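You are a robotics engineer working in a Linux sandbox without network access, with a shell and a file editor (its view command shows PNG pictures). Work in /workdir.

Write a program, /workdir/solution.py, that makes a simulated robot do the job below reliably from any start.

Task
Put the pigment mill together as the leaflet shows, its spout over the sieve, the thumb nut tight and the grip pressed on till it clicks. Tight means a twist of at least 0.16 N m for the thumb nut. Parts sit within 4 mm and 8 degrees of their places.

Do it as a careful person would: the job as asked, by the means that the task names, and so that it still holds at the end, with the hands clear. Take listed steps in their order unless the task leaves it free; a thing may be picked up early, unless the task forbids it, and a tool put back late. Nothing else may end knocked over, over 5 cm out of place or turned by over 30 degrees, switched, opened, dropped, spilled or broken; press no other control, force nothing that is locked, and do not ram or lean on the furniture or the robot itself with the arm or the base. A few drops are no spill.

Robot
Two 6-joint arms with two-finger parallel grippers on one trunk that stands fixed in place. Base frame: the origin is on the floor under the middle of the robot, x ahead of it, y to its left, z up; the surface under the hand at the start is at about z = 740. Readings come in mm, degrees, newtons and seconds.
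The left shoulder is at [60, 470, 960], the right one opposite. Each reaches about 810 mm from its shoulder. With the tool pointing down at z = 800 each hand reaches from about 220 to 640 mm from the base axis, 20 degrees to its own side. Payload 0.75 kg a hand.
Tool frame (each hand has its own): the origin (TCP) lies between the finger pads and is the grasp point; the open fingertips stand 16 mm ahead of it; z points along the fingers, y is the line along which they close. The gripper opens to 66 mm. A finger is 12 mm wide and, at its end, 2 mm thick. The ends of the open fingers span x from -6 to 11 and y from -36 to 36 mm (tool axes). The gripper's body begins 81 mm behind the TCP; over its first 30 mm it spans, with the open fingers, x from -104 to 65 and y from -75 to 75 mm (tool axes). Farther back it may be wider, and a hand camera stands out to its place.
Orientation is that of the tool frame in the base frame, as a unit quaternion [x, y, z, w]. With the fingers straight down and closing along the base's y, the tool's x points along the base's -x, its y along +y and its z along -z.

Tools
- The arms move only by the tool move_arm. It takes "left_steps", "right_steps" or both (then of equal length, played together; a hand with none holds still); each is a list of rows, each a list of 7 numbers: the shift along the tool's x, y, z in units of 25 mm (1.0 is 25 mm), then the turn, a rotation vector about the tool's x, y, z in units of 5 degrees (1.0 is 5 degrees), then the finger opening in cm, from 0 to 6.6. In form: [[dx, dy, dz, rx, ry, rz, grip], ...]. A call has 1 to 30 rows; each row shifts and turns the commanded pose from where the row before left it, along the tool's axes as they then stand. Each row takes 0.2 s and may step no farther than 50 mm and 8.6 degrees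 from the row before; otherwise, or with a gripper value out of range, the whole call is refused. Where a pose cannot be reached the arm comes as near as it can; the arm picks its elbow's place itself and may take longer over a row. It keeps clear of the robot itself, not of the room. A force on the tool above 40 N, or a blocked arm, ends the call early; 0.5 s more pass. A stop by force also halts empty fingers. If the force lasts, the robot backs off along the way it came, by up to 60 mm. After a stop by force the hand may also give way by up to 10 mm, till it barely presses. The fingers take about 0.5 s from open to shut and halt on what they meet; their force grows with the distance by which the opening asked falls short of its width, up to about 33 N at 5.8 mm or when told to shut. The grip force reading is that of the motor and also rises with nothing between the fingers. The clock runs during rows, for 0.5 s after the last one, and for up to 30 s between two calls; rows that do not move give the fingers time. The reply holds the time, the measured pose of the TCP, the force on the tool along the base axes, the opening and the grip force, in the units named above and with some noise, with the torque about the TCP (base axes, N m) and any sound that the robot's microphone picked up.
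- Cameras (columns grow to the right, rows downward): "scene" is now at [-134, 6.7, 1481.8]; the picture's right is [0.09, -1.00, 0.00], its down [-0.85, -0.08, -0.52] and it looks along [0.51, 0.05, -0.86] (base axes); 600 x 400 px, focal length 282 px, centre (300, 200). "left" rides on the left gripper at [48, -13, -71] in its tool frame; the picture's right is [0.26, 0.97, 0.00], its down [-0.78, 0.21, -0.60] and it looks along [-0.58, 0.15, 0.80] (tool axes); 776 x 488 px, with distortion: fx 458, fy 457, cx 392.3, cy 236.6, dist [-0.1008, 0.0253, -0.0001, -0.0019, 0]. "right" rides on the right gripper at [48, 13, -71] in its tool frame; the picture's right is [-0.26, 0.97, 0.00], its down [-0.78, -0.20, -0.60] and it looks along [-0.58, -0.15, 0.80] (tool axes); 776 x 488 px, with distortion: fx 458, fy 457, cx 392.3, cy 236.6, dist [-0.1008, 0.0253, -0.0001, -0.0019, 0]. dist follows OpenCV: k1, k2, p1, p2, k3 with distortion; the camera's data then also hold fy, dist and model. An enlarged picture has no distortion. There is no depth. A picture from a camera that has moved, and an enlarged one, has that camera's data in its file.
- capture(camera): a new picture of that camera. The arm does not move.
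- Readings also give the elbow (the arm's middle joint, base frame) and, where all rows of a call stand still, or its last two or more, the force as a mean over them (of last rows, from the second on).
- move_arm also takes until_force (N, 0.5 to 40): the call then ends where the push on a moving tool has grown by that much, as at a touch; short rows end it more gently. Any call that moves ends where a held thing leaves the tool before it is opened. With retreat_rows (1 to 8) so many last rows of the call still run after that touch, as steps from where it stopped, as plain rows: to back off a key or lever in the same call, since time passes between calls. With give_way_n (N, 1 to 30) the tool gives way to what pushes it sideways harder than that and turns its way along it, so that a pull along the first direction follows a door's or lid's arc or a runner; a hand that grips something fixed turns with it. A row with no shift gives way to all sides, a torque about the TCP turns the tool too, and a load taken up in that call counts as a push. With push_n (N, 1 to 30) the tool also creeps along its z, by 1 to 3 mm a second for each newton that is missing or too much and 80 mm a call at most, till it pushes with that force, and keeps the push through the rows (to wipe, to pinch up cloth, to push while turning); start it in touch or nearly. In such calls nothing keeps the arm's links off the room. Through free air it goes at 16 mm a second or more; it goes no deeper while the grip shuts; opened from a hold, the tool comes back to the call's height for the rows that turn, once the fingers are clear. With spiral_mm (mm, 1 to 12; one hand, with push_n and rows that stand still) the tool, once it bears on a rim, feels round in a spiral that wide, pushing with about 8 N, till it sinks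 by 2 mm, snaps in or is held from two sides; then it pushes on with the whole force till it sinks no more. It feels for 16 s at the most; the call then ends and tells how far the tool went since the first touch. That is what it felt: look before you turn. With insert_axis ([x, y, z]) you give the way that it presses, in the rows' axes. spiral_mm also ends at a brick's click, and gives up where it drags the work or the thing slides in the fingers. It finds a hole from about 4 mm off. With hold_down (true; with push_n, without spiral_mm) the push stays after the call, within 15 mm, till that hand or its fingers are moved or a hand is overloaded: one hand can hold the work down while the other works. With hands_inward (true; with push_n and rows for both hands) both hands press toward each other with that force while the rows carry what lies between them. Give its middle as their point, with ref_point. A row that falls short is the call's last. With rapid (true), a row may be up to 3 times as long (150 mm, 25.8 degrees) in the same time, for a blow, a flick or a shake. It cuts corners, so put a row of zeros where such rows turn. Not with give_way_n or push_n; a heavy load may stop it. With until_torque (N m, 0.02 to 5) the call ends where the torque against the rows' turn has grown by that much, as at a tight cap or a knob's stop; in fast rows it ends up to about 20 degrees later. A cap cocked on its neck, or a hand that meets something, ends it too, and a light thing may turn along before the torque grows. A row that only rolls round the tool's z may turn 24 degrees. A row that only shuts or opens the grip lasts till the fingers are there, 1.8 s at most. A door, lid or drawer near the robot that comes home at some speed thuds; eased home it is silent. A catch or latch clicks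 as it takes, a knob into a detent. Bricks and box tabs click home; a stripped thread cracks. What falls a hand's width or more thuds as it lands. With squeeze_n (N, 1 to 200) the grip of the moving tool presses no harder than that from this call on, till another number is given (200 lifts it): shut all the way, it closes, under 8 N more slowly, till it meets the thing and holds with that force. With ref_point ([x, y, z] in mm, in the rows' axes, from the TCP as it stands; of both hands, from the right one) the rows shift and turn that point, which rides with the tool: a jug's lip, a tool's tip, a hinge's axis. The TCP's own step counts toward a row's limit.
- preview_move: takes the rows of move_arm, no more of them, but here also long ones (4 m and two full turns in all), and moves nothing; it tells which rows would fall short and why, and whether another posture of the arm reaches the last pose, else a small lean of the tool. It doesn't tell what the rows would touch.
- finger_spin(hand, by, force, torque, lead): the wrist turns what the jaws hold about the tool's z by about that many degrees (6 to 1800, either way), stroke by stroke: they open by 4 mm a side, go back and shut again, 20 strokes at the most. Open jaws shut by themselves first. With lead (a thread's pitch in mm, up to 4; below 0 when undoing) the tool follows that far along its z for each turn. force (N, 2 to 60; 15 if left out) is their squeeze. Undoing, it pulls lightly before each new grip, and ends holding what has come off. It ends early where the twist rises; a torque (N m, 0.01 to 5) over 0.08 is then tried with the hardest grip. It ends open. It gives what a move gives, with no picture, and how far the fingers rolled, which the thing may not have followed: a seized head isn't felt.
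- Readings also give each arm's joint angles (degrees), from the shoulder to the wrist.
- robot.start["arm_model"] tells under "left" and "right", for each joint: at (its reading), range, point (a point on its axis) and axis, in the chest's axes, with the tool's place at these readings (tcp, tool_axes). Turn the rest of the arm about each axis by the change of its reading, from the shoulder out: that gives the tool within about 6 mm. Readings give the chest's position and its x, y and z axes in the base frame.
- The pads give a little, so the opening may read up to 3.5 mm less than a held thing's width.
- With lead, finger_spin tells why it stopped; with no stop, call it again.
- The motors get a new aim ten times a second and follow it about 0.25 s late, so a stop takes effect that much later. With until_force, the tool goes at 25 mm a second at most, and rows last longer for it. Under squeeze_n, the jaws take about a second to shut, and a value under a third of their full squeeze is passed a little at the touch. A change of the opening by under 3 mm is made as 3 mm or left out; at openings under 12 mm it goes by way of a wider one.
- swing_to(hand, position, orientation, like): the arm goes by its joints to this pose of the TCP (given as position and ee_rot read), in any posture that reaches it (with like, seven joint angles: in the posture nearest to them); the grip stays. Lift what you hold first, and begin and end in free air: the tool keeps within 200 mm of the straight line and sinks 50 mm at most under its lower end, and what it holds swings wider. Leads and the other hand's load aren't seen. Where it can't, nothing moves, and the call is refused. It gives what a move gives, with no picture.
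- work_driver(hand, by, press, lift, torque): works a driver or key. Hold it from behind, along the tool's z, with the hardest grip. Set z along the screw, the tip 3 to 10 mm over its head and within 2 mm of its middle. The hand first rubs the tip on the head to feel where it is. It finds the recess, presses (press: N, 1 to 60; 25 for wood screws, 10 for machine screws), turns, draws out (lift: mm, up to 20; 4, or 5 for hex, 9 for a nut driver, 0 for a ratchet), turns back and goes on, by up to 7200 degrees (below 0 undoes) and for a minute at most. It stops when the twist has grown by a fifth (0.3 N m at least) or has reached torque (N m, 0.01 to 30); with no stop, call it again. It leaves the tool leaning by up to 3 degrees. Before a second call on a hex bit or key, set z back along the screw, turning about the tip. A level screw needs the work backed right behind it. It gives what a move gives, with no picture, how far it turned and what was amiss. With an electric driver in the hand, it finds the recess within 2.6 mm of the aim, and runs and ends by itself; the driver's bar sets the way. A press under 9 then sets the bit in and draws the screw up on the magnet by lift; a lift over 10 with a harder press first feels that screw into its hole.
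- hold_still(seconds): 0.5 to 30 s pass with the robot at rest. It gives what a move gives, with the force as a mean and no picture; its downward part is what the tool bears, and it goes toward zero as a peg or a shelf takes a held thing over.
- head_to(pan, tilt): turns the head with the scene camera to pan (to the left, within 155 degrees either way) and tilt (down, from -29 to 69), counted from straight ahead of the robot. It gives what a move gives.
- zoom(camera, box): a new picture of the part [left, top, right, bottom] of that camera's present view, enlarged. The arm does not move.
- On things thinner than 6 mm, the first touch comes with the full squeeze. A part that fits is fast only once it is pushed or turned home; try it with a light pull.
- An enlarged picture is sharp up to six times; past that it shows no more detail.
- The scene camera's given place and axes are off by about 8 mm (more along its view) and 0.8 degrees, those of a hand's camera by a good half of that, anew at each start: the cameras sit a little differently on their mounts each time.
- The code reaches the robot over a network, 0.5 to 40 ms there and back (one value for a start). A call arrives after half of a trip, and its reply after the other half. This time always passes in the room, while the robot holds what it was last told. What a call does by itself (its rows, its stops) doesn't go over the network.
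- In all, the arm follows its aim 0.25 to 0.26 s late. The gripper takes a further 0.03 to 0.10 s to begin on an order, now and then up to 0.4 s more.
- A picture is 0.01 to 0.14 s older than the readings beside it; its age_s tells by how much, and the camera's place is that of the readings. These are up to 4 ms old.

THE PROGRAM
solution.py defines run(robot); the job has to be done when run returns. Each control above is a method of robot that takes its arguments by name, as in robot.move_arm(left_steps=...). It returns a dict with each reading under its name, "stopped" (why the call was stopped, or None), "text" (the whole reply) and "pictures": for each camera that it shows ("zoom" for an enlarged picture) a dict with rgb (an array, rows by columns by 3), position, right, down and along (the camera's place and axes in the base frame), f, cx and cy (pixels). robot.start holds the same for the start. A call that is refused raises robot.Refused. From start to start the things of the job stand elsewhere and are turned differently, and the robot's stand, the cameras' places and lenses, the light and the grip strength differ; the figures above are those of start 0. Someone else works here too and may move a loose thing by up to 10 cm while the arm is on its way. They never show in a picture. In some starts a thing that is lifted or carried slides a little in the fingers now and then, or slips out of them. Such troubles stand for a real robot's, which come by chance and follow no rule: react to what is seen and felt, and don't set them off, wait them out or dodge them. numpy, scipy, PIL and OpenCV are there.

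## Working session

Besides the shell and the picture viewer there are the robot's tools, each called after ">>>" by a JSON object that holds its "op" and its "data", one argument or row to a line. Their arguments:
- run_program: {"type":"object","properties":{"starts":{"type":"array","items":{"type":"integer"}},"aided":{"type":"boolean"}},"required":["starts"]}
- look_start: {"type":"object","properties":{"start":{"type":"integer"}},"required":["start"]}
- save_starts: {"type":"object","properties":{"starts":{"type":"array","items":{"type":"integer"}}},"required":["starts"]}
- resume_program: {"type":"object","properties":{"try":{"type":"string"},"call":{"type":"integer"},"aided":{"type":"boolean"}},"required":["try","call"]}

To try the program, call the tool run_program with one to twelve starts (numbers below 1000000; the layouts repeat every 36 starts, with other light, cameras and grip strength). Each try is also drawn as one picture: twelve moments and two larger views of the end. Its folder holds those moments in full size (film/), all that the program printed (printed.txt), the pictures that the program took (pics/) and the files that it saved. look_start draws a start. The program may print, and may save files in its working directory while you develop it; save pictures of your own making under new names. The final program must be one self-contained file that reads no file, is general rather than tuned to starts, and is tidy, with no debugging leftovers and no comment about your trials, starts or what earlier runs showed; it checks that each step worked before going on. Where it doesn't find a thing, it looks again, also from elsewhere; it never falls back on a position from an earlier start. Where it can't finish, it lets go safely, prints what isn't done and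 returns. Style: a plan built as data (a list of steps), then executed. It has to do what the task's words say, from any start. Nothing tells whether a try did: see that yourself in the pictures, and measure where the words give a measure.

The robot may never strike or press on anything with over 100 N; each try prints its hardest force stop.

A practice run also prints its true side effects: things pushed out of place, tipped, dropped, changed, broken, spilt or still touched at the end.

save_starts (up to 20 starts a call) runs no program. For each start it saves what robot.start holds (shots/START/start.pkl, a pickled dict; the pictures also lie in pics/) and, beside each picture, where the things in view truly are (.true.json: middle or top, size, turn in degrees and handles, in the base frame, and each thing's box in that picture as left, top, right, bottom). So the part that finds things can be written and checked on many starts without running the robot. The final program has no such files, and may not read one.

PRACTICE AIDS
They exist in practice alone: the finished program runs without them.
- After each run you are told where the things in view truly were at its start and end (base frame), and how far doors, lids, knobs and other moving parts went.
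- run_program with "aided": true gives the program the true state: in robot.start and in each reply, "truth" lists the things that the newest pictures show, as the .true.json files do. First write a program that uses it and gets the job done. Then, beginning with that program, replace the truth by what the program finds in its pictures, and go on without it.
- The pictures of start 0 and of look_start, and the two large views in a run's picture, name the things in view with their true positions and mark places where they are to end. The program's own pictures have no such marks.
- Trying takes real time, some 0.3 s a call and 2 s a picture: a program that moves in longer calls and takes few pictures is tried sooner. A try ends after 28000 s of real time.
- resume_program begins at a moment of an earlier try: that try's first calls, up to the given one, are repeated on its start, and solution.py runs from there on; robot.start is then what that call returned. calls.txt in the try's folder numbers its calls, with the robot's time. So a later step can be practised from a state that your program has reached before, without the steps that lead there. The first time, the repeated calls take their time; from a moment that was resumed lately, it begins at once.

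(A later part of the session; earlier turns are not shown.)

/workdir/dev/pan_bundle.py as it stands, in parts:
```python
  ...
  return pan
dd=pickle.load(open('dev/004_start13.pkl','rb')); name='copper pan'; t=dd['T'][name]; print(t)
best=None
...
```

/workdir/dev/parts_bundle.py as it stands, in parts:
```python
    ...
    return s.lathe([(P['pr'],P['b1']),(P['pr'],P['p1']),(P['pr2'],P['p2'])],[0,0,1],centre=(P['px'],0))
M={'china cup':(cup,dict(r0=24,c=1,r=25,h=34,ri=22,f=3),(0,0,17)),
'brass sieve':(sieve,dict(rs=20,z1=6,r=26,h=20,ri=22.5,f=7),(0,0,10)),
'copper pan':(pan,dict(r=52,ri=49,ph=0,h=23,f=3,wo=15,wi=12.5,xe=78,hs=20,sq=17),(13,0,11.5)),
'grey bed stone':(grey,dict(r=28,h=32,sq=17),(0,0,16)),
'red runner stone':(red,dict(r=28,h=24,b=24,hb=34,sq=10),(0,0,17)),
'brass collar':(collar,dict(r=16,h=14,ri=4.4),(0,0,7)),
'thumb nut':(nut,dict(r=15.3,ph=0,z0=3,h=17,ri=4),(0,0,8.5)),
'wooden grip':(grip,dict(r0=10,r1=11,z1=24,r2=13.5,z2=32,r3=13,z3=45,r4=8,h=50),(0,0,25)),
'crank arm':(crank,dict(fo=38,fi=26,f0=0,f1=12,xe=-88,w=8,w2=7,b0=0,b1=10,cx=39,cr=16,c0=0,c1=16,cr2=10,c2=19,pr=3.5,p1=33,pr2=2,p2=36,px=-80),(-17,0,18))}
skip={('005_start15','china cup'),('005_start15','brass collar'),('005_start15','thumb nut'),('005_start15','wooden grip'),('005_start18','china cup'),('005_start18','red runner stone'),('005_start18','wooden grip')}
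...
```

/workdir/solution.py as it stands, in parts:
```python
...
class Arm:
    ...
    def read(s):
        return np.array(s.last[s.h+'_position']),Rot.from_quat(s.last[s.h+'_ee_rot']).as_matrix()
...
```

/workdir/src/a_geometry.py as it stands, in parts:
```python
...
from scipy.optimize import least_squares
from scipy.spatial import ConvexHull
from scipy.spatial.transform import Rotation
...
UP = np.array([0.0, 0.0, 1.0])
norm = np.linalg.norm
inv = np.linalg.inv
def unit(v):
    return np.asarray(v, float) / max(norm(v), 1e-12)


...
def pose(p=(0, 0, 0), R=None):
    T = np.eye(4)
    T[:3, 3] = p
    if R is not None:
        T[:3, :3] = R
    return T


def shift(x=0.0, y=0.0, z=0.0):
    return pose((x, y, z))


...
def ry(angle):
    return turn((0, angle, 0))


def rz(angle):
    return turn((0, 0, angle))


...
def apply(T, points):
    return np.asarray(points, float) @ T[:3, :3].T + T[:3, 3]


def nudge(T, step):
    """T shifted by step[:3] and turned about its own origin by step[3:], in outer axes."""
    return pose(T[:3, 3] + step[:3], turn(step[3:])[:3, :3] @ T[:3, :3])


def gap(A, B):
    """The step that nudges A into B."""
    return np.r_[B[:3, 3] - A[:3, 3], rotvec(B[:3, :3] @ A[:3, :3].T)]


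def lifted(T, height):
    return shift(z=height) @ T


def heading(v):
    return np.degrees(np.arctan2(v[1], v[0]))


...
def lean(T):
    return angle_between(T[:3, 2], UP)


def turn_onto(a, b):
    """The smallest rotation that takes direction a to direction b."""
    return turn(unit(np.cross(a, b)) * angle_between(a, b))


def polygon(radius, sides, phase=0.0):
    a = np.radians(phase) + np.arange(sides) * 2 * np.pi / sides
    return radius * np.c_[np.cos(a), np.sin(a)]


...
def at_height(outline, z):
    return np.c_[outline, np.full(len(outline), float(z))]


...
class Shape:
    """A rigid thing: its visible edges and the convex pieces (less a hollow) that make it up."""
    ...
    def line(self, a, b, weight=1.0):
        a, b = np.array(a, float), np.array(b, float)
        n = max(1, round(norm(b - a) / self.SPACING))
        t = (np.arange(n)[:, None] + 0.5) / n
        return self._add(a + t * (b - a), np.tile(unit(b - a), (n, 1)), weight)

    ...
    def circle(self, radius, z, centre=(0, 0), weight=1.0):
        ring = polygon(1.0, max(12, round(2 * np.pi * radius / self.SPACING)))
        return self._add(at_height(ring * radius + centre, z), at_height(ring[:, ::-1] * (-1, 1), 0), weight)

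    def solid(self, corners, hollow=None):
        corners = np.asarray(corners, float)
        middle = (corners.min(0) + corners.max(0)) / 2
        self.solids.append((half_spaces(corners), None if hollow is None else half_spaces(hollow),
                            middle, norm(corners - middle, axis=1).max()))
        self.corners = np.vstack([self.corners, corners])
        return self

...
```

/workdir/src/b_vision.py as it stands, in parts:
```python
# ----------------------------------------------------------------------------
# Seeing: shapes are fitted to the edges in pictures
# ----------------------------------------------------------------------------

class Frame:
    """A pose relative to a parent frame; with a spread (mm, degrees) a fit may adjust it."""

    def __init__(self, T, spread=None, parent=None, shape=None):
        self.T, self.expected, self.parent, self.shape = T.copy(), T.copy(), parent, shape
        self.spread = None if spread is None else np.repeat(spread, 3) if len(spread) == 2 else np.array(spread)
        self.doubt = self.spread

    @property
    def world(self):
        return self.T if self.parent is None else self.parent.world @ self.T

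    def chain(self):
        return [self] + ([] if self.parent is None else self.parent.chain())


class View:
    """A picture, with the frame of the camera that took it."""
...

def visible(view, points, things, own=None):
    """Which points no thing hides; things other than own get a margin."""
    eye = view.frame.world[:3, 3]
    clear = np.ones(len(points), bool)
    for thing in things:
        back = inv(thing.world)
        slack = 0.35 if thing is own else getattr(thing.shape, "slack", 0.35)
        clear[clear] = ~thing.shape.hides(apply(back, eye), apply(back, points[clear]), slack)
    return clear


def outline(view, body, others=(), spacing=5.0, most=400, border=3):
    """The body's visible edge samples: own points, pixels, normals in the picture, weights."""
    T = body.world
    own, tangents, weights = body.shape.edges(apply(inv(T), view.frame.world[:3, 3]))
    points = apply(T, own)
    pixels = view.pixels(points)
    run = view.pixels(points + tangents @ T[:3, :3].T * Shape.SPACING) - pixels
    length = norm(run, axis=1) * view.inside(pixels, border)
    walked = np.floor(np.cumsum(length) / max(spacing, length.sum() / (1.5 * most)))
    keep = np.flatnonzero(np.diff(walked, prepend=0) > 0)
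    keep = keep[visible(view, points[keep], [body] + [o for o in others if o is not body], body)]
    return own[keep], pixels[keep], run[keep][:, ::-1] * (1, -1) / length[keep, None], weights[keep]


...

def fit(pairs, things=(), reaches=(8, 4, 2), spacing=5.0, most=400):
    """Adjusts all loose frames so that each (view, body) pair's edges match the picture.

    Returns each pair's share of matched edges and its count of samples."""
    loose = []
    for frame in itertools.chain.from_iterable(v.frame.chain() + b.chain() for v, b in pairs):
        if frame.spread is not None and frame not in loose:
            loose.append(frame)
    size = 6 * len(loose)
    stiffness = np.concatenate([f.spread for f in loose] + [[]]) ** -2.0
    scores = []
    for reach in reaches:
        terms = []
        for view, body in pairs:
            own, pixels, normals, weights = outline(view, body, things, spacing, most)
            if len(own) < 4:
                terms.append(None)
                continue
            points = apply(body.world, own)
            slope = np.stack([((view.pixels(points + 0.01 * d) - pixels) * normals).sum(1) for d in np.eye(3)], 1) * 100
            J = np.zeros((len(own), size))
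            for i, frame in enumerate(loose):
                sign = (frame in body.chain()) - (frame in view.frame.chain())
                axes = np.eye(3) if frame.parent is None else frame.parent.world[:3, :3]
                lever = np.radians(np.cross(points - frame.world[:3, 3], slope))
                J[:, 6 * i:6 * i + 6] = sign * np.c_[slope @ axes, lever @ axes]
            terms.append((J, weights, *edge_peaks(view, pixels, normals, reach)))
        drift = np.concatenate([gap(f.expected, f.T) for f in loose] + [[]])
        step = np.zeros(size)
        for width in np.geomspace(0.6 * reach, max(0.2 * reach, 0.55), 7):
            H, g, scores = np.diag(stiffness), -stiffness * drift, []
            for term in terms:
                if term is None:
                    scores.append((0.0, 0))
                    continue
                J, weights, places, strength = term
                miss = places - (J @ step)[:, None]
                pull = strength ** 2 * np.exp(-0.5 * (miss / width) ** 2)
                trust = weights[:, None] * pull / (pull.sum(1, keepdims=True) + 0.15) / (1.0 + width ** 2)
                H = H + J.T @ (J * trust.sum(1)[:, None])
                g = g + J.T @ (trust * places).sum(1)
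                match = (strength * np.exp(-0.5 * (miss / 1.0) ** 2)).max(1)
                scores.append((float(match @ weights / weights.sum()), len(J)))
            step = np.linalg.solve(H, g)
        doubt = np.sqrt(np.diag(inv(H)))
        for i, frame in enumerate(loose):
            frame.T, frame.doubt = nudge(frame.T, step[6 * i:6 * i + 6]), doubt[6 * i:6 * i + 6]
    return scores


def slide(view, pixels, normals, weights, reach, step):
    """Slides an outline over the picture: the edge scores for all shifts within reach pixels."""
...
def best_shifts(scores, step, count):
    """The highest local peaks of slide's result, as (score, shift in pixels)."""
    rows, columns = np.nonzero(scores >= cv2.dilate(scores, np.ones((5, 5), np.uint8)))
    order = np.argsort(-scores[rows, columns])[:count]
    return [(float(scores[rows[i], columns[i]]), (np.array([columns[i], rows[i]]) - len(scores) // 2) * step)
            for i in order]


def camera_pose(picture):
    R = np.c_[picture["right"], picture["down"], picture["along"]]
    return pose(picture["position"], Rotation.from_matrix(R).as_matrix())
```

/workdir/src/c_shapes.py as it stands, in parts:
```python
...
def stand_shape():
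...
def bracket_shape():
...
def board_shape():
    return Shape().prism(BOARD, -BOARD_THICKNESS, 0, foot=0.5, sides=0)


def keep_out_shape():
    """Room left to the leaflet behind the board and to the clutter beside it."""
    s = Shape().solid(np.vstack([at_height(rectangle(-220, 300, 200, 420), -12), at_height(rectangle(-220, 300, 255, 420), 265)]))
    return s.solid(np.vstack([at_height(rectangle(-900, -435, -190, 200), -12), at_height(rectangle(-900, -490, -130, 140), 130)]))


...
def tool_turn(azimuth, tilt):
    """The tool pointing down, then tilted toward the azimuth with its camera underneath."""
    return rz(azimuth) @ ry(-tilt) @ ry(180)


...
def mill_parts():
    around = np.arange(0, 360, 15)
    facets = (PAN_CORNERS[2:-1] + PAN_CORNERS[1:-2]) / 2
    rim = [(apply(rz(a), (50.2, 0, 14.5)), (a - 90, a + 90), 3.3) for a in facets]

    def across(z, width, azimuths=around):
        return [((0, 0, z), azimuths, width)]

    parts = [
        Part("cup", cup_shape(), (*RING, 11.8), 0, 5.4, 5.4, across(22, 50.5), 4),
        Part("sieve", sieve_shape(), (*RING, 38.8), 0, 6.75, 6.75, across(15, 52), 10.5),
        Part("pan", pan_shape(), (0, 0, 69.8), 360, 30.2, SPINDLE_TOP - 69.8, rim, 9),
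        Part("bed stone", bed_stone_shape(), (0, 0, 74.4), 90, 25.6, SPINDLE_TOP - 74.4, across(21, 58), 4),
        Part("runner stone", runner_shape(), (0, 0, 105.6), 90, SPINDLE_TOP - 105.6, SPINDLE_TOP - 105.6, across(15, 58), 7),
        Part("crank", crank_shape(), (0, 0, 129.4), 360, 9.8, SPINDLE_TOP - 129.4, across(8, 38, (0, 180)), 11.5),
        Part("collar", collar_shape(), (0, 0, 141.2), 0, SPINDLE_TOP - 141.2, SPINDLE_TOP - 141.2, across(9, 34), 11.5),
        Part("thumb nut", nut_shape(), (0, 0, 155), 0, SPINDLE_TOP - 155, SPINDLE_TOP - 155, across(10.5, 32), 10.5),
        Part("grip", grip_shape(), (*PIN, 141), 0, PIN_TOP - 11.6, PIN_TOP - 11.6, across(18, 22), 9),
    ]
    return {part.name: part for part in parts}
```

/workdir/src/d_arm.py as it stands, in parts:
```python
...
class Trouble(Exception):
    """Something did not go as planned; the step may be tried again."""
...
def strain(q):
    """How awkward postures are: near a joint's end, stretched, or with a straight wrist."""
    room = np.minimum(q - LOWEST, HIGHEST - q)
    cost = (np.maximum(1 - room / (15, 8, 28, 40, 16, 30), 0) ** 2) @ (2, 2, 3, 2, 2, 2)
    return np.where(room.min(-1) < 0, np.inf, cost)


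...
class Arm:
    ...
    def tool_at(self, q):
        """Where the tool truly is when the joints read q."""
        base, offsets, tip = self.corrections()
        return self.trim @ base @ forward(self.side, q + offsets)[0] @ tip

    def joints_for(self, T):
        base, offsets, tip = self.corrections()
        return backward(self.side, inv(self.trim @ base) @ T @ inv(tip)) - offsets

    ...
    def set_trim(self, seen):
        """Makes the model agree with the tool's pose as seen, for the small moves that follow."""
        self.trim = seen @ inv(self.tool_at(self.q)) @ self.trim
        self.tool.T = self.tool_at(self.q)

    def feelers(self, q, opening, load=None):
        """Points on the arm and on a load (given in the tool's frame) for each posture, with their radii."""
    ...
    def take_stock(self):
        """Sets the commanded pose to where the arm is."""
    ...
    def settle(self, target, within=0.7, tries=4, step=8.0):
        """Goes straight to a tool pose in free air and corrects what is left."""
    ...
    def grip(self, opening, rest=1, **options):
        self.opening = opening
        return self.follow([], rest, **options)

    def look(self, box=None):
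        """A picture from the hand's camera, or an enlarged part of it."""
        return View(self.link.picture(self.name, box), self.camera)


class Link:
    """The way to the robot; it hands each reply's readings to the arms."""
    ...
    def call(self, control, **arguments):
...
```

```bash
cd /workdir && python3 - <<'EOF'
s=open('src/b_vision.py').read()
a=s.index('class Frame:'); b=s.index('    @property\n    def world')
s=s[:a]+'''class Frame:
    """A pose relative to a parent frame, with the shape that stands there."""

    def __init__(self, T, parent=None, shape=None):
        self.T, self.parent, self.shape = T.copy(), parent, shape

'''+s[b:]
a=s.index('def fit(pairs'); b=s.index('    scores = []\n    for reach')
s=s[:a]+'''def fit(pairs, spreads, things=(), reaches=(8, 4, 2), spacing=5.0, most=400):
    """Adjusts frames so that each (view, body) pair's edges match the picture.

    spreads tells for each frame how far it may be off: (mm, degrees), or six values.
    Returns each pair's share of matched edges and its count of samples."""
    loose, expected, size = list(spreads), [frame.T for frame in spreads], 6 * len(spreads)
    stiffness = np.concatenate([np.repeat(s, 6 // len(s)) for s in spreads.values()] + [[]]) ** -2.0
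'''+s[b:]
s=s.replace("[gap(f.expected, f.T) for f in loose]","[gap(T, frame.T) for T, frame in zip(expected, loose)]")
s=s.replace("""        doubt = np.sqrt(np.diag(inv(H)))
        for i, frame in enumerate(loose):
            frame.T, frame.doubt = nudge(frame.T, step[6 * i:6 * i + 6]), doubt[6 * i:6 * i + 6]
""","""        for i, frame in enumerate(loose):
            frame.T = nudge(frame.T, step[6 * i:6 * i + 6])
""")
s=s.replace('''def camera_pose(picture):''','''def matches(view, body, things, reach, step=4, count=1):
    """Where a body's outline fits best within reach pixels: (score, its middle pixel, shift) for each place."""
    _, pixels, normals, weights = outline(view, body, things, most=250, border=-reach / 2)
    if len(pixels) < 12:
        return []
    scores = slide(view, pixels, normals, weights, reach, step)
    return [(score, pixels.mean(0), offset) for score, offset in best_shifts(scores, step, count)]


def swing_camera(view, frame, middle, offset):
    """Turns a frame about the camera so that what was expected at a pixel lies at its offset place."""
    eye = pose(view.frame.world[:3, 3])
    frame.T = eye @ turn_onto(view.ray(middle + offset), view.ray(middle)) @ inv(eye) @ frame.T


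def level_point(view, pixel, height):
    """The point at this height that a pixel shows."""
    eye, ray = view.frame.world[:3, 3], view.ray(pixel)
    return eye + ray * (height - eye[2]) / min(ray[2], -0.05)


def camera_pose(picture):''')
open('src/b_vision.py','w').write(s)
EOF
cat > src/e_plan.py <<'EOF'
# ----------------------------------------------------------------------------
# Planning: grasps, places to look from and ways that touch nothing
# ----------------------------------------------------------------------------

BACK_OFF = 55.0
LIFT = 35.0
DETOUR = 4.0


def clearance(points, radii, things, cap=30.0):
    """For each set of points with radii, the least room between them and the things."""
    least = np.full(len(points), cap)
    low, high = (points - radii[:, None]).min(1) - cap, (points + radii[:, None]).max(1) + cap
    for thing in things:
        corners = apply(thing.world, thing.shape.corners)
        first, last = corners.min(0), corners.max(0)
        sets = np.flatnonzero(((low < last) & (high > first)).all(1))
        outside = np.maximum(first - points[sets], points[sets] - last).max(2) - radii
        rows, columns = np.nonzero(outside < least[sets, None])
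        if len(rows):
            room = thing.shape.clearance(apply(inv(thing.world), points[sets[rows], columns])) - radii[columns]
            np.minimum.at(least, sets[rows], room)
    return least


def opening_for(width):
    return np.minimum(width + 20, WIDE_OPEN)


class Station:
    """A pose in which a part can be taken or left, with what each grasp costs there."""

    def __init__(self, bench, part, T, rises, floor):
        self.bench, self.part, self.T, self.rises = bench, part, T, rises
        self.costs, self.checked = {}, set()
        self.tools = T @ part.grasps
        for arm in bench.arms:
            corners = arm.tool.shape.corners
            lowest = (self.tools[:, 2, :3] @ corners.T).min(1) + self.tools[:, 2, 3]
            tilt = np.degrees(np.arccos(np.clip(-self.tools[:, 2, 2], -1, 1)))
            usable = np.flatnonzero((lowest > floor + 7) & (tilt < 100))
            ends = (self.tools[usable], self.tools[usable] @ shift(z=-BACK_OFF), lifted(self.tools[usable], rises[-1]))
            q = np.array([arm.joints_for(tools) for tools in ends])
            self.costs[arm] = np.full(len(self.tools), np.inf)
            self.costs[arm][usable] = (strain(q).max(0) + 0.6 * (tilt[usable] / 45) ** 2 + 3 * np.abs(self.tools[usable, 2, 1])
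                                       + np.where(np.ptp(q, axis=0).max(1) > 40, np.inf, 0))

    def check(self, arm):
        """Adds the cost of coming near other things."""
        self.checked.add(arm)
        others = self.bench.obstacles(self.part)
        here = Frame(self.T, shape=self.part.shape)
        width = self.part.widths[0]
        sweeps = [(shift(z=-back), 0, opening_for(width), others + [here]) for back in (0, 15, 35, BACK_OFF)]
        sweeps += [(np.eye(4), rise, width, others) for rise in self.rises]
        costs, room = self.costs[arm], np.full(len(self.tools), np.inf)
        for back, rise, opening, things in sweeps:
            left = np.flatnonzero((costs < 12) & (room > 0))
            if len(left):
                q = arm.joints_for(lifted(self.tools[left] @ back, rise))
                room[left] = np.minimum(room[left], clearance(*arm.feelers(q, opening), things, cap=5.0))
        self.costs[arm] = np.where((costs < 12) & (room > 0), costs + 2 * (1 - np.minimum(room, 5) / 5) ** 2, np.inf)

    def by_kind(self, arm):
        least = np.full(self.part.kinds.max() + 1, np.inf)
        np.minimum.at(least, self.part.kinds, self.costs[arm])
        return least

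    def best(self, arm, kind):
        return np.where(self.part.kinds == kind, self.costs[arm], np.inf).argmin()


def best_leg(start, end):
    """(cost, arm, kind of grasp) for taking a part from one station to another."""
    options = []
    for arm in start.costs:
        total = start.by_kind(arm) + end.by_kind(arm)
        options.append((total.min(), arm, total.argmin()))
    return min(options, key=lambda option: option[0])


def best_route(routes):
    """The cheapest of these lists of stations, as (cost, stations, legs)."""
    while True:
        legs = [[best_leg(a, b) for a, b in zip(route, route[1:])] for route in routes]
        costs = [sum(leg[0] for leg in own) + DETOUR * (len(own) - 1) for own in legs]
        i = int(np.argmin(costs))
        unchecked = [(station, leg[1]) for j, leg in enumerate(legs[i]) for station in routes[i][j:j + 2]
                     if leg[1] not in station.checked]
        if not unchecked or not np.isfinite(costs[i]):
            return costs[i], routes[i], legs[i]
        station, arm = unchecked[0]
        station.check(arm)
        routes = [route for route, cost in zip(routes, costs) if np.isfinite(cost)]


class Bench:
    """What is known of the work place."""

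    def __init__(self, link):
        self.link, self.arms, self.parts = link, link.arms, mill_parts()
        self.stand = Frame(np.eye(4), shape=stand_shape())
        self.board = Frame(np.eye(4), shape=board_shape())
        self.brackets = Frame(np.eye(4), self.board, bracket_shape())
        table = Shape().solid(box(150, 1100, -1200, 1200, 600, TABLE_HEIGHT))
        deck = Shape().solid(box(-400, 200, -580, 580, 600, 835))
        self.fixtures = [Frame(np.eye(4), shape=table), Frame(np.eye(4), shape=deck)]
        self.random = np.random.default_rng(0)

    def other(self, arm):
        return self.arms[arm is self.arms[0]]

    def obstacles(self, *without):
        return self.fixtures + [part for part in self.parts.values() if part.found and part not in without]

    def solids(self):
        """All that can hide something from a camera."""
        parts = [part for part in self.parts.values() if part.found]
        return [self.stand, self.board, *parts, *self.arms[0].bodies(), *self.arms[1].bodies()]

    def seat(self, part):
        """Where the part is to end; the grip's place goes with the crank."""
        crank = self.parts["crank"]
        if part.name == "grip" and crank.seated:
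            return crank.world @ inv(crank.seat) @ part.seat
        return self.stand.world @ part.seat

    def free_spots(self, part, count=10):
        """Points on the board where the part can be put down for a new grip."""
        low, high = BOARD.min(0) + part.radius + 15, BOARD.max(0) - part.radius - 15
        grid = np.stack(np.meshgrid(np.arange(low[0], high[0], 20), np.linspace(low[1], high[1], 10)), -1).reshape(-1, 2)
        spots = apply(self.board.world, at_height(grid, 0))
        things = [thing for thing in self.obstacles(part)[2:] if thing is not self.board]
        room = clearance(spots[:, None] + 4 * UP, np.array([part.radius]), things, cap=70.0)
        chosen = []
        for i in np.argsort(norm(spots - self.stand.world[:3, 3], axis=1) / 25 - room):
            if room[i] > 12 and all(norm(spots[i] - other) > 75 for other in chosen):
                chosen.append(spots[i])
        return chosen[:count]

    def stages(self, part, lying):
        """Stations on the board, with the part upright or on its side."""
        if lying:
            posture = ry(90) @ pose(-part.middle)
            posture, yaws = lifted(posture, -apply(posture, part.shape.corners)[:, 2].min()), range(0, 360, 30)
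        else:
            posture, yaws = np.eye(4), range(0, max(part.symmetry, 1), 30)
        return [Station(self, part, pose(spot) @ rz(yaw) @ posture, (LIFT,), spot[2])
                for spot in self.free_spots(part) for yaw in yaws]

    def route(self, part):
        """The best way to bring a part to its seat, directly or by way of the board: (stations, legs)."""
        here = Station(self, part, part.world, (LIFT,), TABLE_HEIGHT)
        seat = Station(self, part, self.seat(part), (part.clear / 2, part.clear + 10), TABLE_HEIGHT + BOARD_THICKNESS)
        best = best_route([[here, seat]])
        if best[0] > DETOUR + 1:
            stages = self.stages(part, lying=part.name == "grip" or lean(part.world) > 130)
            best = best_route([[here, seat]] + [[here, stage, seat] for stage in stages])
        if not np.isfinite(best[0]):
            raise Trouble(f"no grip takes the {part.name} to its place")
        log('route', part.name, round(best[0], 2), [(round(c, 2), a.name) for c, a, k in best[2]], [s.T[:3, 3] for s in best[1]])  #DEV
        return best[1:]

    def viewpoints(self, arm, target, distances, tilts, margin, extra=()):
        """Postures that show the target just beyond the fingers: joint angles and lines of sight."""
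        eye, sight = arm.camera.T[:3, 3], unit((-0.44, -0.11 * arm.side, 0.89))
        tools = np.array([pose(target) @ tool_turn(azimuth, tilt) @ pose(-eye - sight * distance)
                          for azimuth in range(0, 360, 15) for tilt in tilts for distance in distances])
        q = arm.joints_for(tools)
        keep = strain(q) < 2
        if keep.any():
            keep[keep] = clearance(*arm.feelers(q[keep], WIDE_OPEN), self.obstacles() + list(extra), cap=margin + 1.0) > margin
        return q[keep], tools[keep, :3, :3] @ sight

    def way(self, arm, goal, margin):
        """Joint postures that lead the arm, with what it holds, to the goal."""
        things = self.obstacles(arm.held) + self.other(arm).bodies()
        load = None if arm.held is None else apply(arm.held.T, arm.held.shape.corners)
        opening = max(arm.width, arm.opening)
        ends = np.array([arm.q, goal])
        tips = arm.tool_at(ends)[:, :3, 3]

        def room(q):
            return clearance(*arm.feelers(q, opening, load), things, cap=margin + 1.0)

        slack = room(ends) - 1

        def free(q):
            away = norm(arm.tool_at(q)[:, None, :3, 3] - tips, axis=2)
            return room(q) >= np.minimum((slack + 0.15 * away).min(1), margin)

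        def open_between(a, b):
            return free(np.linspace(a, b, int(np.abs(a - b) @ (9, 8, 7, 4, 4, 2) / 22) + 3)).all()

        if open_between(*ends):
            return [goal]
        raised = np.array([arm.joints_for(lifted(arm.tool_at(q), rise)) for q in ends for rise in (30, 70, 130, 200)])
        blends = ends[0] + self.random.uniform(-0.1, 1.1, (70, 1)) * (ends[1] - ends[0])
        scatter = self.random.normal((0, -10, -5, 0, 0, 0), (12, 10, 12, 12, 14, 15), (70, 6))
        nodes = np.clip(np.vstack([raised, blends + scatter, PARKED]), LOWEST, HIGHEST)
        nodes = np.vstack([ends, nodes[free(nodes)]])
        places = arm.tool_at(nodes)[:, :3, 3]
        lengths = norm(places[:, None] - places, axis=2) + 1.5 * norm(nodes[:, None] - nodes, axis=2) + 60
        known = set()
        for _ in range(250):
            before = dijkstra(lengths, indices=1, return_predecessors=True)[1]
            if before[0] < 0:
                break
            chain = [0]
            while chain[-1] != 1:
                chain.append(before[chain[-1]])
            for a, b in zip(chain, chain[1:]):
                if (a, b) not in known and not open_between(nodes[a], nodes[b]):
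                    lengths[a, b] = lengths[b, a] = 0
                    break
                known.add((a, b))
            else:
                return list(nodes[chain[1:]])
        raise Trouble(f"no free way for the {arm.name} arm")

    def travel(self, arm, goal, margin=18.0):
        arm.trim = np.eye(4)
        if np.abs(goal - arm.q).max() > 1.5:
            arm.run(self.way(arm, goal, margin), pace=1.0 if arm.held is None else 0.7)

    def reach(self, arm, tool):
        arm.trim = np.eye(4)
        self.travel(arm, arm.joints_for(tool))

    def park(self, arm):
        self.travel(arm, PARKED, margin=30.0)


EOF
sed -i 's/^from scipy.spatial import ConvexHull/from scipy.sparse.csgraph import dijkstra\nfrom scipy.spatial import ConvexHull/' src/a_geometry.py
cat > src/f_find.py <<'EOF'
# ----------------------------------------------------------------------------
# Finding the stand and the parts
# ----------------------------------------------------------------------------


class Lookout:
    """Uses the head's camera to find the stand and the loose parts."""

    TILE = np.array([99, 66])

    def __init__(self, bench):
        self.bench, self.link, self.eye, self.wide = bench, bench.link, None, None

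    def turn_head(self, pan, tilt):
        self.link.call("head_to", pan=float(pan), tilt=float(tilt))
        picture = self.link.picture("scene")
        self.eye = Frame(camera_pose(picture))
        self.wide = View(picture, self.eye)

    def enlarged(self, points):
        """A view of these points, pieced together from enlarged pictures."""
        pixels = self.wide.pixels(points)
        counts = np.minimum(np.ceil(np.ptp(pixels, axis=0) / self.TILE), self.wide.size // self.TILE).astype(int)
        corner = np.clip(np.round((pixels.min(0) + pixels.max(0) - counts * self.TILE) / 2), 0, self.wide.size - counts * self.TILE)
        tiles = [[self.link.picture("scene", np.r_[corner + self.TILE * (i, j), corner + self.TILE * (i + 1, j + 1)])
                  for i in range(counts[0])] for j in range(counts[1])]
        picture = {**tiles[0][0], "rgb": np.vstack([np.hstack([tile["rgb"] for tile in row]) for row in tiles])}
        dev_save('mosaic', dict(pic=picture, eye=self.eye.T, board=self.bench.board.T))  #DEV
        return View(picture, self.eye)

    def work_area(self):
        edge = BOARD + np.sign(BOARD) * 110
        return apply(self.bench.board.world, np.vstack([at_height(edge, -BOARD_THICKNESS), at_height(edge, 30)]))

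    def guess_stand(self, view, yaws):
        """The likeliest poses of the board with the stand on it."""
        board, stand = self.bench.board, self.bench.stand
        height, guesses = TABLE_HEIGHT + BOARD_THICKNESS, []
        for x, y, yaw in itertools.product((400, 500, 600, 700), range(-300, 301, 100), yaws):
            board.T = stand.T = shift(x, y, height) @ rz(yaw)
            origin = view.pixels(stand.T[:3, 3])
            reach = norm(view.pixels(stand.T[:3, 3] + (0, 65, 0)) - origin)
            scores = sum(share * slide(view, *outline(view, body, (), 3, 120)[1:], reach, 2)
                         for body, share in ((stand, 0.4), (self.bench.brackets, 0.4), (board, 0.2)))
            score, offset = best_shifts(scores, 2, 1)[0]
            guesses.append((score, pose(level_point(view, origin + offset, height)) @ rz(yaw)))
        return [T for _, T in sorted(guesses, key=lambda guess: -guess[0])[:3]]

    def fit_stand(self, view, reaches):
        """Corrects the head camera's pose by the stand and the board; returns how well they match."""
        bench = self.bench
        bodies = [bench.stand, bench.brackets, bench.board]
        return fit([(view, body) for body in bodies], {self.eye: (25, 2.5)}, bodies, reaches)

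    def find_stand(self):
        bench = self.bench
        for pan, tilt, spread in ((0, 50, 10), (0, 44, 40), (15, 50, 40), (-15, 50, 40)):
            self.turn_head(pan, tilt)
            told = self.eye.T
            corners = self.wide.pixels(box(300, 750, -550, 550, 750, 850))
            view = View(self.link.picture("scene", np.clip(np.r_[corners.min(0), corners.max(0)], 0, np.tile(self.wide.size, 2))), self.eye)
            for T in self.guess_stand(view, -90 + np.arange(-spread, spread + 1, 5)):
                bench.board.T, bench.stand.T, self.eye.T = T, T, told
                self.fit_stand(view, (8, 6, 4, 3, 2))
                close = self.enlarged(self.work_area())
                scores = self.fit_stand(close, (10, 8, 6, 4, 2, 2))
                dev_draw('stand', close, [bench.stand, bench.brackets, bench.board], (), scores)  #DEV
                if min(scores[0][0], scores[1][0]) > 0.4:
                    self.anchor(told)
                    bench.fixtures += [bench.board, bench.brackets, bench.stand, Frame(np.eye(4), bench.board, keep_out_shape())]
                    return close
        raise Trouble("the stand was not found")

    def anchor(self, told):
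        """Moves the camera and the stand together, level, to agree with where the camera is said to be."""
        step = gap(self.eye.T, told)
        move = nudge(self.eye.T, step * (0.7, 0.7, 0, 0, 0, 0.7)) @ inv(self.eye.T)
        for frame in (self.eye, self.bench.board, self.bench.stand):
            frame.T = move @ frame.T
        log('stand', self.bench.stand.T[:3, 3], heading(self.bench.stand.T[:3, 0]), 'eye', gap(told, self.eye.T))  #DEV

    def find_parts(self, parts, view=None):
        dev_find(self, parts, view)  #DEV


EOF
cat > src/g_job.py <<'EOF'
# ----------------------------------------------------------------------------
# The work
# ----------------------------------------------------------------------------


class Fitter:
    def __init__(self, robot):
        self.link = Link(robot)
        self.bench = Bench(self.link)
        self.lookout = Lookout(self.bench)
        self.arms, self.parts = self.link.arms, self.bench.parts

    # Getting ready

    def survey(self):
        for arm in self.arms:
            arm.take_stock()
            self.bench.park(arm)
        view = self.lookout.find_stand()
        self.lookout.find_parts(list(self.parts.values()), view)

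    def find_camera(self, arm):
        """Finds where the hand's camera sits from the fingers' outlines."""
        pairs = []
        for opening in (WIDE_OPEN, 40, 16):
            arm.grip(opening, rest=3)
            view = arm.look()
            fingers = [Frame(finger.T, arm.tool, finger.shape) for finger in arm.fingers]
            if not pairs:
                outlines = [outline(view, finger, fingers)[1:] for finger in fingers]
                _, offset = best_shifts(slide(view, *map(np.concatenate, zip(*outlines)), 60, 4), 4, 1)[0]
                middle = view.pixels(arm.tool.T[:3, 3])
                arm.camera.T[:3, 3] += (view.ray(middle) - view.ray(middle + offset)) @ arm.tool.T[:3, :3] * 90
            pairs += [(view, finger) for finger in fingers]
        fit(pairs, {arm.camera: (4, 0.3)}, reaches=(30, 20, 12, 8))
        scores = fit(pairs, {arm.camera: (2, 0.2)}, reaches=(4, 2, 2))
        log(arm.name, 'camera', arm.camera.T[:3, 3], np.array(scores)[:, 0])  #DEV
        arm.grip(WIDE_OPEN)
        return np.median([score for score, _ in scores]) > 0.6

    def sight_stand(self, arm):
        """Calibrates an arm by one more picture of the stand."""
        bench, view, things = self.bench, arm.look(), self.bench.solids()
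        bodies, expected, results = [bench.stand, bench.brackets], arm.tool.T, []
        for _, middle, offset in matches(view, bench.stand, things, 40 if len(arm.sightings) > 1 else 110, count=3):
            arm.tool.T = expected
            swing_camera(view, arm.tool, middle, offset)
            fit([(view, body) for body in bodies], {arm.tool: (10, 3)}, things, (16, 12, 8, 6))
            scores = fit([(view, body) for body in bodies], {arm.tool: (5, 1.5)}, things, (4, 3, 2))
            results.append((np.average([s for s, _ in scores], weights=[n + 1 for _, n in scores]), arm.tool.T))
        score, arm.tool.T = max(results, key=lambda result: result[0], default=(0, expected))
        dev_draw('calib', view, bodies, things, (score, gap(expected, arm.tool.T)))  #DEV
        if score > 0.45:
            arm.calibrate(arm.tool.T, apply(bench.stand.world, (25, 0, 50)))
        arm.tool.T = arm.tool_at(arm.q)

    def calibrate(self, arm):
        bench, target = self.bench, apply(self.bench.stand.world, (25, 0, 50))
        postures, _ = bench.viewpoints(arm, target, (240, 300, 370), (-30, -15, 0, 15, 30), 40, bench.other(arm).bodies())
        postures = postures[np.abs(postures[:, 5]) < 100]
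        visited, camera_found = [], False
        while len(arm.sightings) < 6:
            if len(visited) >= min(12, len(postures)):
                raise Trouble(f"the {arm.name} hand does not see the stand")
            if visited:
                novelty = norm((postures[:, None] - visited) * (3, 2, 1.5, 1, 1, 0.5), axis=2).min(1)
            else:
                novelty = -norm(postures[:, 3:] - (0, 70, 0), axis=1)
            visited.append(postures[novelty.argmax()])
            bench.travel(arm, visited[-1], margin=35.0)
            camera_found = camera_found or self.find_camera(arm)
            if camera_found:
                self.sight_stand(arm)
        bench.park(arm)

    # Taking a part

    def spot(self, arm, part, reach):
        """Looks for a loose part within reach mm of where it is thought to lie."""
        view, things = arm.look(), self.bench.solids()
        expected, tool, results = part.T, arm.tool.T, []
        centre = part.centre
        pixel = view.pixels(centre)
        for _, _, offset in matches(view, part, things, reach * view.f[0] / norm(centre - view.frame.world[:3, 3]), count=3):
            part.T, arm.tool.T = pose(level_point(view, pixel + offset, centre[2]) - centre) @ expected, tool
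            fit([(view, part)], {part: (4, 4, 1.5, 3, 3, 4)}, things, (16, 10, 6))
            score = fit([(view, part)], {part: (2, 2, 1, 2, 2, 2)}, things, (4, 3, 2))[0][0]
            results.append((score, part.T))
        score, part.T = max(results, key=lambda result: result[0], default=(0, expected))
        dev_draw('spot ' + part.name, view, [part], things, (score, gap(expected, part.T)))  #DEV
        if score < 0.42:
            part.T, part.found = expected, False
            raise Trouble(f"the {part.name} is not where it was")

    def see_in_hand(self, arm):
        """Finds how the held part sits between the fingers."""
        part, view, things = arm.held, arm.look(), self.bench.solids()
        expected, results = part.T, []
        pixel, distance = view.pixels(part.centre), norm(part.centre - view.frame.world[:3, 3])
        for offset in [(0, 0)] + [offset for _, _, offset in matches(view, part, things, 50, count=2)]:
            part.T = pose((view.ray(pixel + offset) - view.ray(pixel)) @ arm.tool.T[:3, :3] * distance) @ expected
            fit([(view, part)], {part: (3, 1, 3, 4, 7, 4)}, things, (20, 14, 9, 6))
            results.append((fit([(view, part)], {part: (1.5, 2.5)}, things, (4, 3, 2))[0][0], part.T))
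        score, part.T = max(results, key=lambda result: result[0])
        dev_draw('hand ' + part.name, view, [part], things, (score, gap(expected, part.T)))  #DEV
        return score

    def pick(self, part, arm, index):
        bench, grasp, width = self.bench, part.grasps[index], part.widths[index]
        bench.park(bench.other(arm))
        arm.opening, planned = opening_for(width), part.world
        bench.reach(arm, planned @ grasp @ shift(z=-BACK_OFF))
        self.spot(arm, part, 25)
        moved = gap(planned, part.world)
        if norm(moved[:3]) > 12 or norm(moved[3:]) > 15:
            raise Trouble(f"the {part.name} lies otherwise than planned for")
        arm.line(part.world @ grasp @ shift(z=-22), step=12)
        self.spot(arm, part, 8)
        arm.settle(part.world @ grasp, within=1.2, tries=2, step=6)
        arm.grip(0, rest=3)
        log('width', arm.width)  #DEV
        if not width - 5 < arm.width < width + 4 or arm.width < 0.5:
            raise Trouble(f"the fingers missed the {part.name}")
        arm.held, part.parent, part.T = part, arm.tool, inv(grasp)
        arm.line(lifted(arm.tool.T, LIFT), step=7, rest=2)
        if self.see_in_hand(arm) < 0.35:
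            raise Trouble(f"the {part.name} is not seen in the hand")

    def release(self, arm):
        part = arm.held
        arm.held, part.T, part.parent = None, part.world, None
        arm.grip(opening_for(part.widths[0]), rest=2)

    def withdraw(self, arm):
        arm.line(arm.tool.T @ shift(z=-BACK_OFF), step=10, rest=2)

    # Putting a part in its place

    def watch(self, arm, target, tools):
        """Brings the other hand to where its camera sees the target from the side."""
        watcher = self.bench.other(arm)
        working = [body for tool in tools for body in arm.bodies(arm.joints_for(tool))]
        postures, sights = self.bench.viewpoints(watcher, target, (210, 260, 330, 420), (20, 30, 40, 50), 30, working)
        if not len(postures):
            raise Trouble("no place to watch from")
        eyes = (watcher.tool_at(postures) @ watcher.camera.T)[:, :3, 3]
        own = unit(np.cross(target - (tools[0] @ arm.camera.T)[:3, 3], UP))
        marks = target + np.vstack([at_height(polygon(14, 6), z) for z in (-12, 6)])
        screens = arm.bodies(arm.joints_for(tools[0])) + [self.bench.stand]
        hidden = np.array([1 - visible_from(eye, marks, screens).mean() for eye in eyes])
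        costs = strain(postures) + 4 * hidden + 3 * (1 - np.abs(sights @ own)) + norm(eyes - target, axis=1) / 150
        log('watch', costs.min().round(2), 'hidden', hidden[costs.argmin()].round(2), 'sight', sights[costs.argmin()], 'dist', norm(eyes - target, axis=1)[costs.argmin()].round())  #DEV
        watcher.opening = WIDE_OPEN
        self.bench.travel(watcher, postures[costs.argmin()], margin=25.0)

    def close_up(self, arm, target, radius):
        """An enlarged picture of the ball of this radius around the target."""
        wide = View(self.link.robot.start["pictures"][arm.name], arm.camera)
        half = min(radius * wide.f[0] / norm(target - arm.camera.world[:3, 3]) / wide.size[1], 0.5) * wide.size
        middle = np.clip(wide.pixels(target), half, wide.size - half)
        return arm.look(np.r_[middle - half, middle + half])

    def measure(self, arm, part):
        """Fits a part, the stand and both hands to a picture from each hand. Returns how well the part matches."""
        bench, watcher = self.bench, self.bench.other(arm)
        views = [arm.look(), self.close_up(watcher, part.world[:3, 3] - 20 * UP, 85)]
        things = bench.solids()
        marks = [bench.stand] + [other for other in self.parts.values() if other.seated and other is not part]
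        pairs = [(view, body) for body in [part] + marks for view in views]
        spreads = {arm.tool: (1.0, 0.2), watcher.tool: (1.5, 0.3), part: (1.0, 1.5)}
        before = [frame.T for frame in spreads]  #DEV
        scores = fit(pairs, spreads, things, (10, 7, 4, 3, 2))
        for view in views: dev_draw('measure ' + part.name, view, [part] + marks, things, (np.array(scores)[:, 0], *[gap(T, f.T) for T, f in zip(before, spreads)]) if view is views[0] else '')  #DEV
        for hand in self.arms:
            hand.set_trim(hand.tool.T)
        return scores[0][0], scores[1][0]

    def nearest_turn(self, part, target):
        """The target, turned about its axis as far toward the part's present turn as its symmetry allows."""
        relative = inv(target) @ part.world
        yaw = heading((turn_onto(relative[:3, 2], UP) @ relative)[:3, 0])
        return target @ rz(round(yaw / part.symmetry) * part.symmetry if part.symmetry else yaw)

    def align(self, arm, target, within):
        """Brings the held part to the target by what both cameras see."""
        part = arm.held
        for _ in range(5):
            self.measure(arm, part)
            goal = self.nearest_turn(part, target)
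            miss = gap(part.world, goal)
            log(' align', miss)  #DEV
            if norm(miss[:2]) < within and abs(miss[2]) < 2 and norm(miss[3:]) < 1.2:
                return
            arm.settle(goal @ inv(part.T), within=0.7 * within, tries=3, step=5)

    def lower(self, arm, target, careful):
        """Lowers the held part toward the target, the first mm in small steps. Returns how far above it it stopped."""
        part = arm.held
        tool = self.nearest_turn(part, target) @ inv(part.T)
        start = aim = part.world[2, 3] - target[2, 3]
        while True:
            aim = max(aim - (3 if start - aim < careful else 6), 0)
            arm.line(lifted(tool, aim), step=3, rest=0, learn=False)
            height = part.world[2, 3] - target[2, 3]
            log('  lower', round(aim, 1), gap(lifted(tool, aim), arm.tool.T))  #DEV
            if aim == 0 or height > aim + 2.6:
                return height

    def put_down(self, arm, target):
        part = arm.held
        self.bench.reach(arm, lifted(target, LIFT) @ inv(part.T))
        self.see_in_hand(arm)
        arm.settle(lifted(self.nearest_turn(part, target), 7) @ inv(part.T), within=1.5, tries=2)
        self.lower(arm, lifted(target, -2), 10)
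        self.release(arm)
        part.T = self.nearest_turn(part, pose((*part.T[:2, 3], target[2, 3]), target[:3, :3]))
        self.withdraw(arm)

    def thread_on(self, arm, seat):
        """Lowers the held part from above onto its seat."""
        part = arm.held
        tools = [lifted(seat, rise) @ inv(part.T) for rise in (part.entry, part.clear + 25, 0)]
        self.bench.reach(arm, lifted(seat, part.clear + 14) @ inv(part.T))
        self.watch(arm, lifted(seat, part.entry)[:3, 3], tools + [tools[-1] @ shift(z=-BACK_OFF)])
        self.see_in_hand(arm)
        if part.clear > part.entry:
            self.align(arm, lifted(seat, part.clear + 10), 2.0)
            self.lower(arm, lifted(seat, part.entry + 4), 0)
        for _ in range(5):
            self.align(arm, lifted(seat, part.entry + 3), 0.6)
            height = self.lower(arm, lifted(seat, -1.5), 8) - 1.5
            log('height', height)  #DEV
            if height < 2 or part.name in ('thumb nut', 'grip'):
                return
            arm.line(lifted(arm.tool.T, part.entry + 3 - height), step=4, rest=2, learn=False)
        raise Trouble(f"the {part.name} does not go on")

    def bring(self, part):
        """Takes a part, by way of the board if need be, and lowers it onto its seat. Returns the arm that holds it."""
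        for _ in range(4):
            stations, legs = self.bench.route(part)
            _, arm, kind = legs[0]
            index = stations[0].best(arm, kind)
            target = stations[1].tools[stations[1].best(arm, kind)] @ inv(part.grasps[index])
            log(' grasp', arm.name, 'z', stations[0].tools[index][:3, 2], '->', (target @ part.grasps[index])[:3, 2], 'q', arm.joints_for(stations[0].tools[index]), arm.joints_for(target @ part.grasps[index]))  #DEV
            self.pick(part, arm, index)
            if len(legs) == 1:
                self.thread_on(arm, target)
                return arm
            self.put_down(arm, target)
        raise Trouble(f"the {part.name} could not be brought into a good grip")

    def place(self, name):
        part = self.parts[name]
        arm = self.bring(part)
        self.release(arm)
        self.withdraw(arm)
        self.measure(arm, part)
        part.seated = True
        log('SEATED', part.name, gap(self.bench.stand.world @ part.seat, part.world))  #DEV


EOF
cat > dev/hooks.py <<'EOF'

# ---------------- DEV HOOKS ----------------
import pickle, time, os, traceback, sys
np.set_printoptions(precision=2, suppress=True, linewidth=250)
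DEV = dict(n=0, calls=0, t=0, truth={}, log=None, t0=time.time(), draw=True)
def log(*a):
    if DEV['log'] is None: DEV['log'] = open('log.txt', 'w')
    print(f"[{DEV['calls']} {DEV['t']:.0f}s {time.time()-DEV['t0']:.0f}]", *a, file=DEV['log'], flush=True)
def dev_reply(control, arguments, reply):
    DEV['calls'] += 1; DEV['t'] = reply.get('t', DEV['t']); DEV['last'] = reply
    for t in reply.get('truth', []): DEV['truth'][t['name']] = t
    extra = [l for l in reply['text'].split('\n') if not l.startswith(('t:', 'left', 'right', 'chest', 'head'))]
    if control not in ('capture', 'zoom') and (extra or reply['stopped']): log('REPLY', control, reply['stopped'], extra)
def dev_save(tag, data):
    DEV['n'] += 1; pickle.dump(data, open(f"{DEV['n']:03d}_{tag}.pkl", 'wb'))
def dev_draw(tag, view, bodies, things, info=''):
    DEV['n'] += 1
    if info != '': log(f"#{DEV['n']}", tag, *[np.round(x, 2) for x in info])
    if not DEV['draw']: return
    k = 2 if view.size[0] < 1000 else 1
    im = cv2.resize(np.ascontiguousarray(view.rgb), None, fx=k, fy=k, interpolation=cv2.INTER_CUBIC)
    for i, b in enumerate(bodies):
        for p in outline(view, b, things, spacing=6, most=700)[1]:
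            cv2.circle(im, tuple(np.round(((p + .5) * k - .5) * 8).astype(int).tolist()), 10, (0, 255, 0) if i == 0 else (0, 255, 255), -1, cv2.LINE_AA, 3)
    os.makedirs('v', exist_ok=True); cv2.imwrite(f"v/{DEV['n']:03d}_{tag.replace(' ', '_')}.jpg", im[..., ::-1], [1, 88])
TRUE = {'cup': 'china cup', 'sieve': 'brass sieve', 'pan': 'copper pan', 'bed stone': 'grey bed stone', 'runner stone': 'red runner stone', 'crank': 'crank arm', 'collar': 'brass collar', 'thumb nut': 'thumb nut', 'grip': 'wooden grip'}
def true_pose(part, t, az=0):
    c = part.shape.corners; mid = (c.min(0) + c.max(0)) / 2
    return pose(t['centre']) @ (rz(az) @ ry(t['tilt']) @ rz(-az) if t['tilt'] else np.eye(4)) @ rz(t['yaw']) @ pose(-mid)
def dev_find(self, parts, view):
    if view is None: view = self.enlarged(self.work_area())
    T = DEV['truth']; s = T['mill stand']
    move = self.bench.stand.T @ inv(pose(s['centre']) @ rz(s['yaw']) @ shift(-40, 0, -83))
    for part in parts:
        t = T[TRUE[part.name]]; res = []
        for az in (range(0, 360, 15) if t['tilt'] else [0]):
            part.T = move @ true_pose(part, t, az)
            res.append((fit([(view, part)], {part: (2, 3)}, (), (4, 3, 2))[0][0], part.T))
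        sc, part.T = max(res, key=lambda r: r[0]); part.found = True
        log('found', part.name, round(sc, 2), part.centre, lean(part.T).round())
    dev_draw('parts', view, parts, ())
class P(pickle.Pickler):
    def persistent_id(s, o): return 'robot' if o is DEV['robot'] else None
class U(pickle.Unpickler):
    def persistent_load(s, pid): return DEV['robot']
    def find_class(s, m, n): return globals()[n] if m == '<run_path>' else super().find_class(m, n)
def checkpoint(f, tag):
    import types
    m = types.ModuleType('<run_path>'); m.__dict__.update(globals()); old = sys.modules.get('<run_path>'); sys.modules['<run_path>'] = m
    P(open(f"ck_{tag.replace(' ', '_')}.pkl", 'wb')).dump((f, DEV['calls'], DEV['truth'])); log('CHECKPOINT', tag, DEV['calls'])
def restore(path):
    f, DEV['calls'], DEV['truth'] = U(open(path, 'rb')).load()
    for a in f.arms: a.read(DEV['robot'].start)
    return f
EOF
cat > dev/build.py <<'EOF'
import sys,glob
mode=sys.argv[1]
src=''.join(open(f).read() for f in sorted(glob.glob('/workdir/src/*.py')))
if mode=='final':
    src='\n'.join(l for l in src.split('\n') if not l.endswith('#DEV')).rstrip()+'\n'
else:
    src+=open('/workdir/dev/hooks.py').read()+open(f'/workdir/dev/{mode}.py').read()
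compile(src,'solution.py','exec'); open('/workdir/solution.py','w').write(src)
EOF
cat > dev/e1.py <<'EOF'
def run(robot):
    DEV['robot']=robot
    for t in robot.start.get('truth',[]): DEV['truth'][t['name']]=t
    try:
        f=Fitter(robot); f.survey()
        for a in f.arms: f.calibrate(a)
        checkpoint(f,'ready')
        for n in list(f.parts)[:7]:
            f.place(n); checkpoint(f,n)
    except Exception: log(traceback.format_exc()); print(traceback.format_exc()[-300:])
EOF
python3 - <<'EOF'
s=open('/workdir/src/b_vision.py').read()
s=s.replace('''def visible(view, points, things, own=None):
    """Which points no thing hides; things other than own get a margin."""
    eye = view.frame.world[:3, 3]
''','''def visible_from(eye, points, things, own=None):
    """Which points no thing hides; things other than own may ask for a margin."""
''').replace("keep[visible(view, points[keep],","keep[visible_from(view.frame.world[:3, 3], points[keep],")
open('/workdir/src/b_vision.py','w').write(s)
EOF
python3 dev/build.py e1 && wc solution.py
```

```text
 1570  8996 76282 solution.py
```

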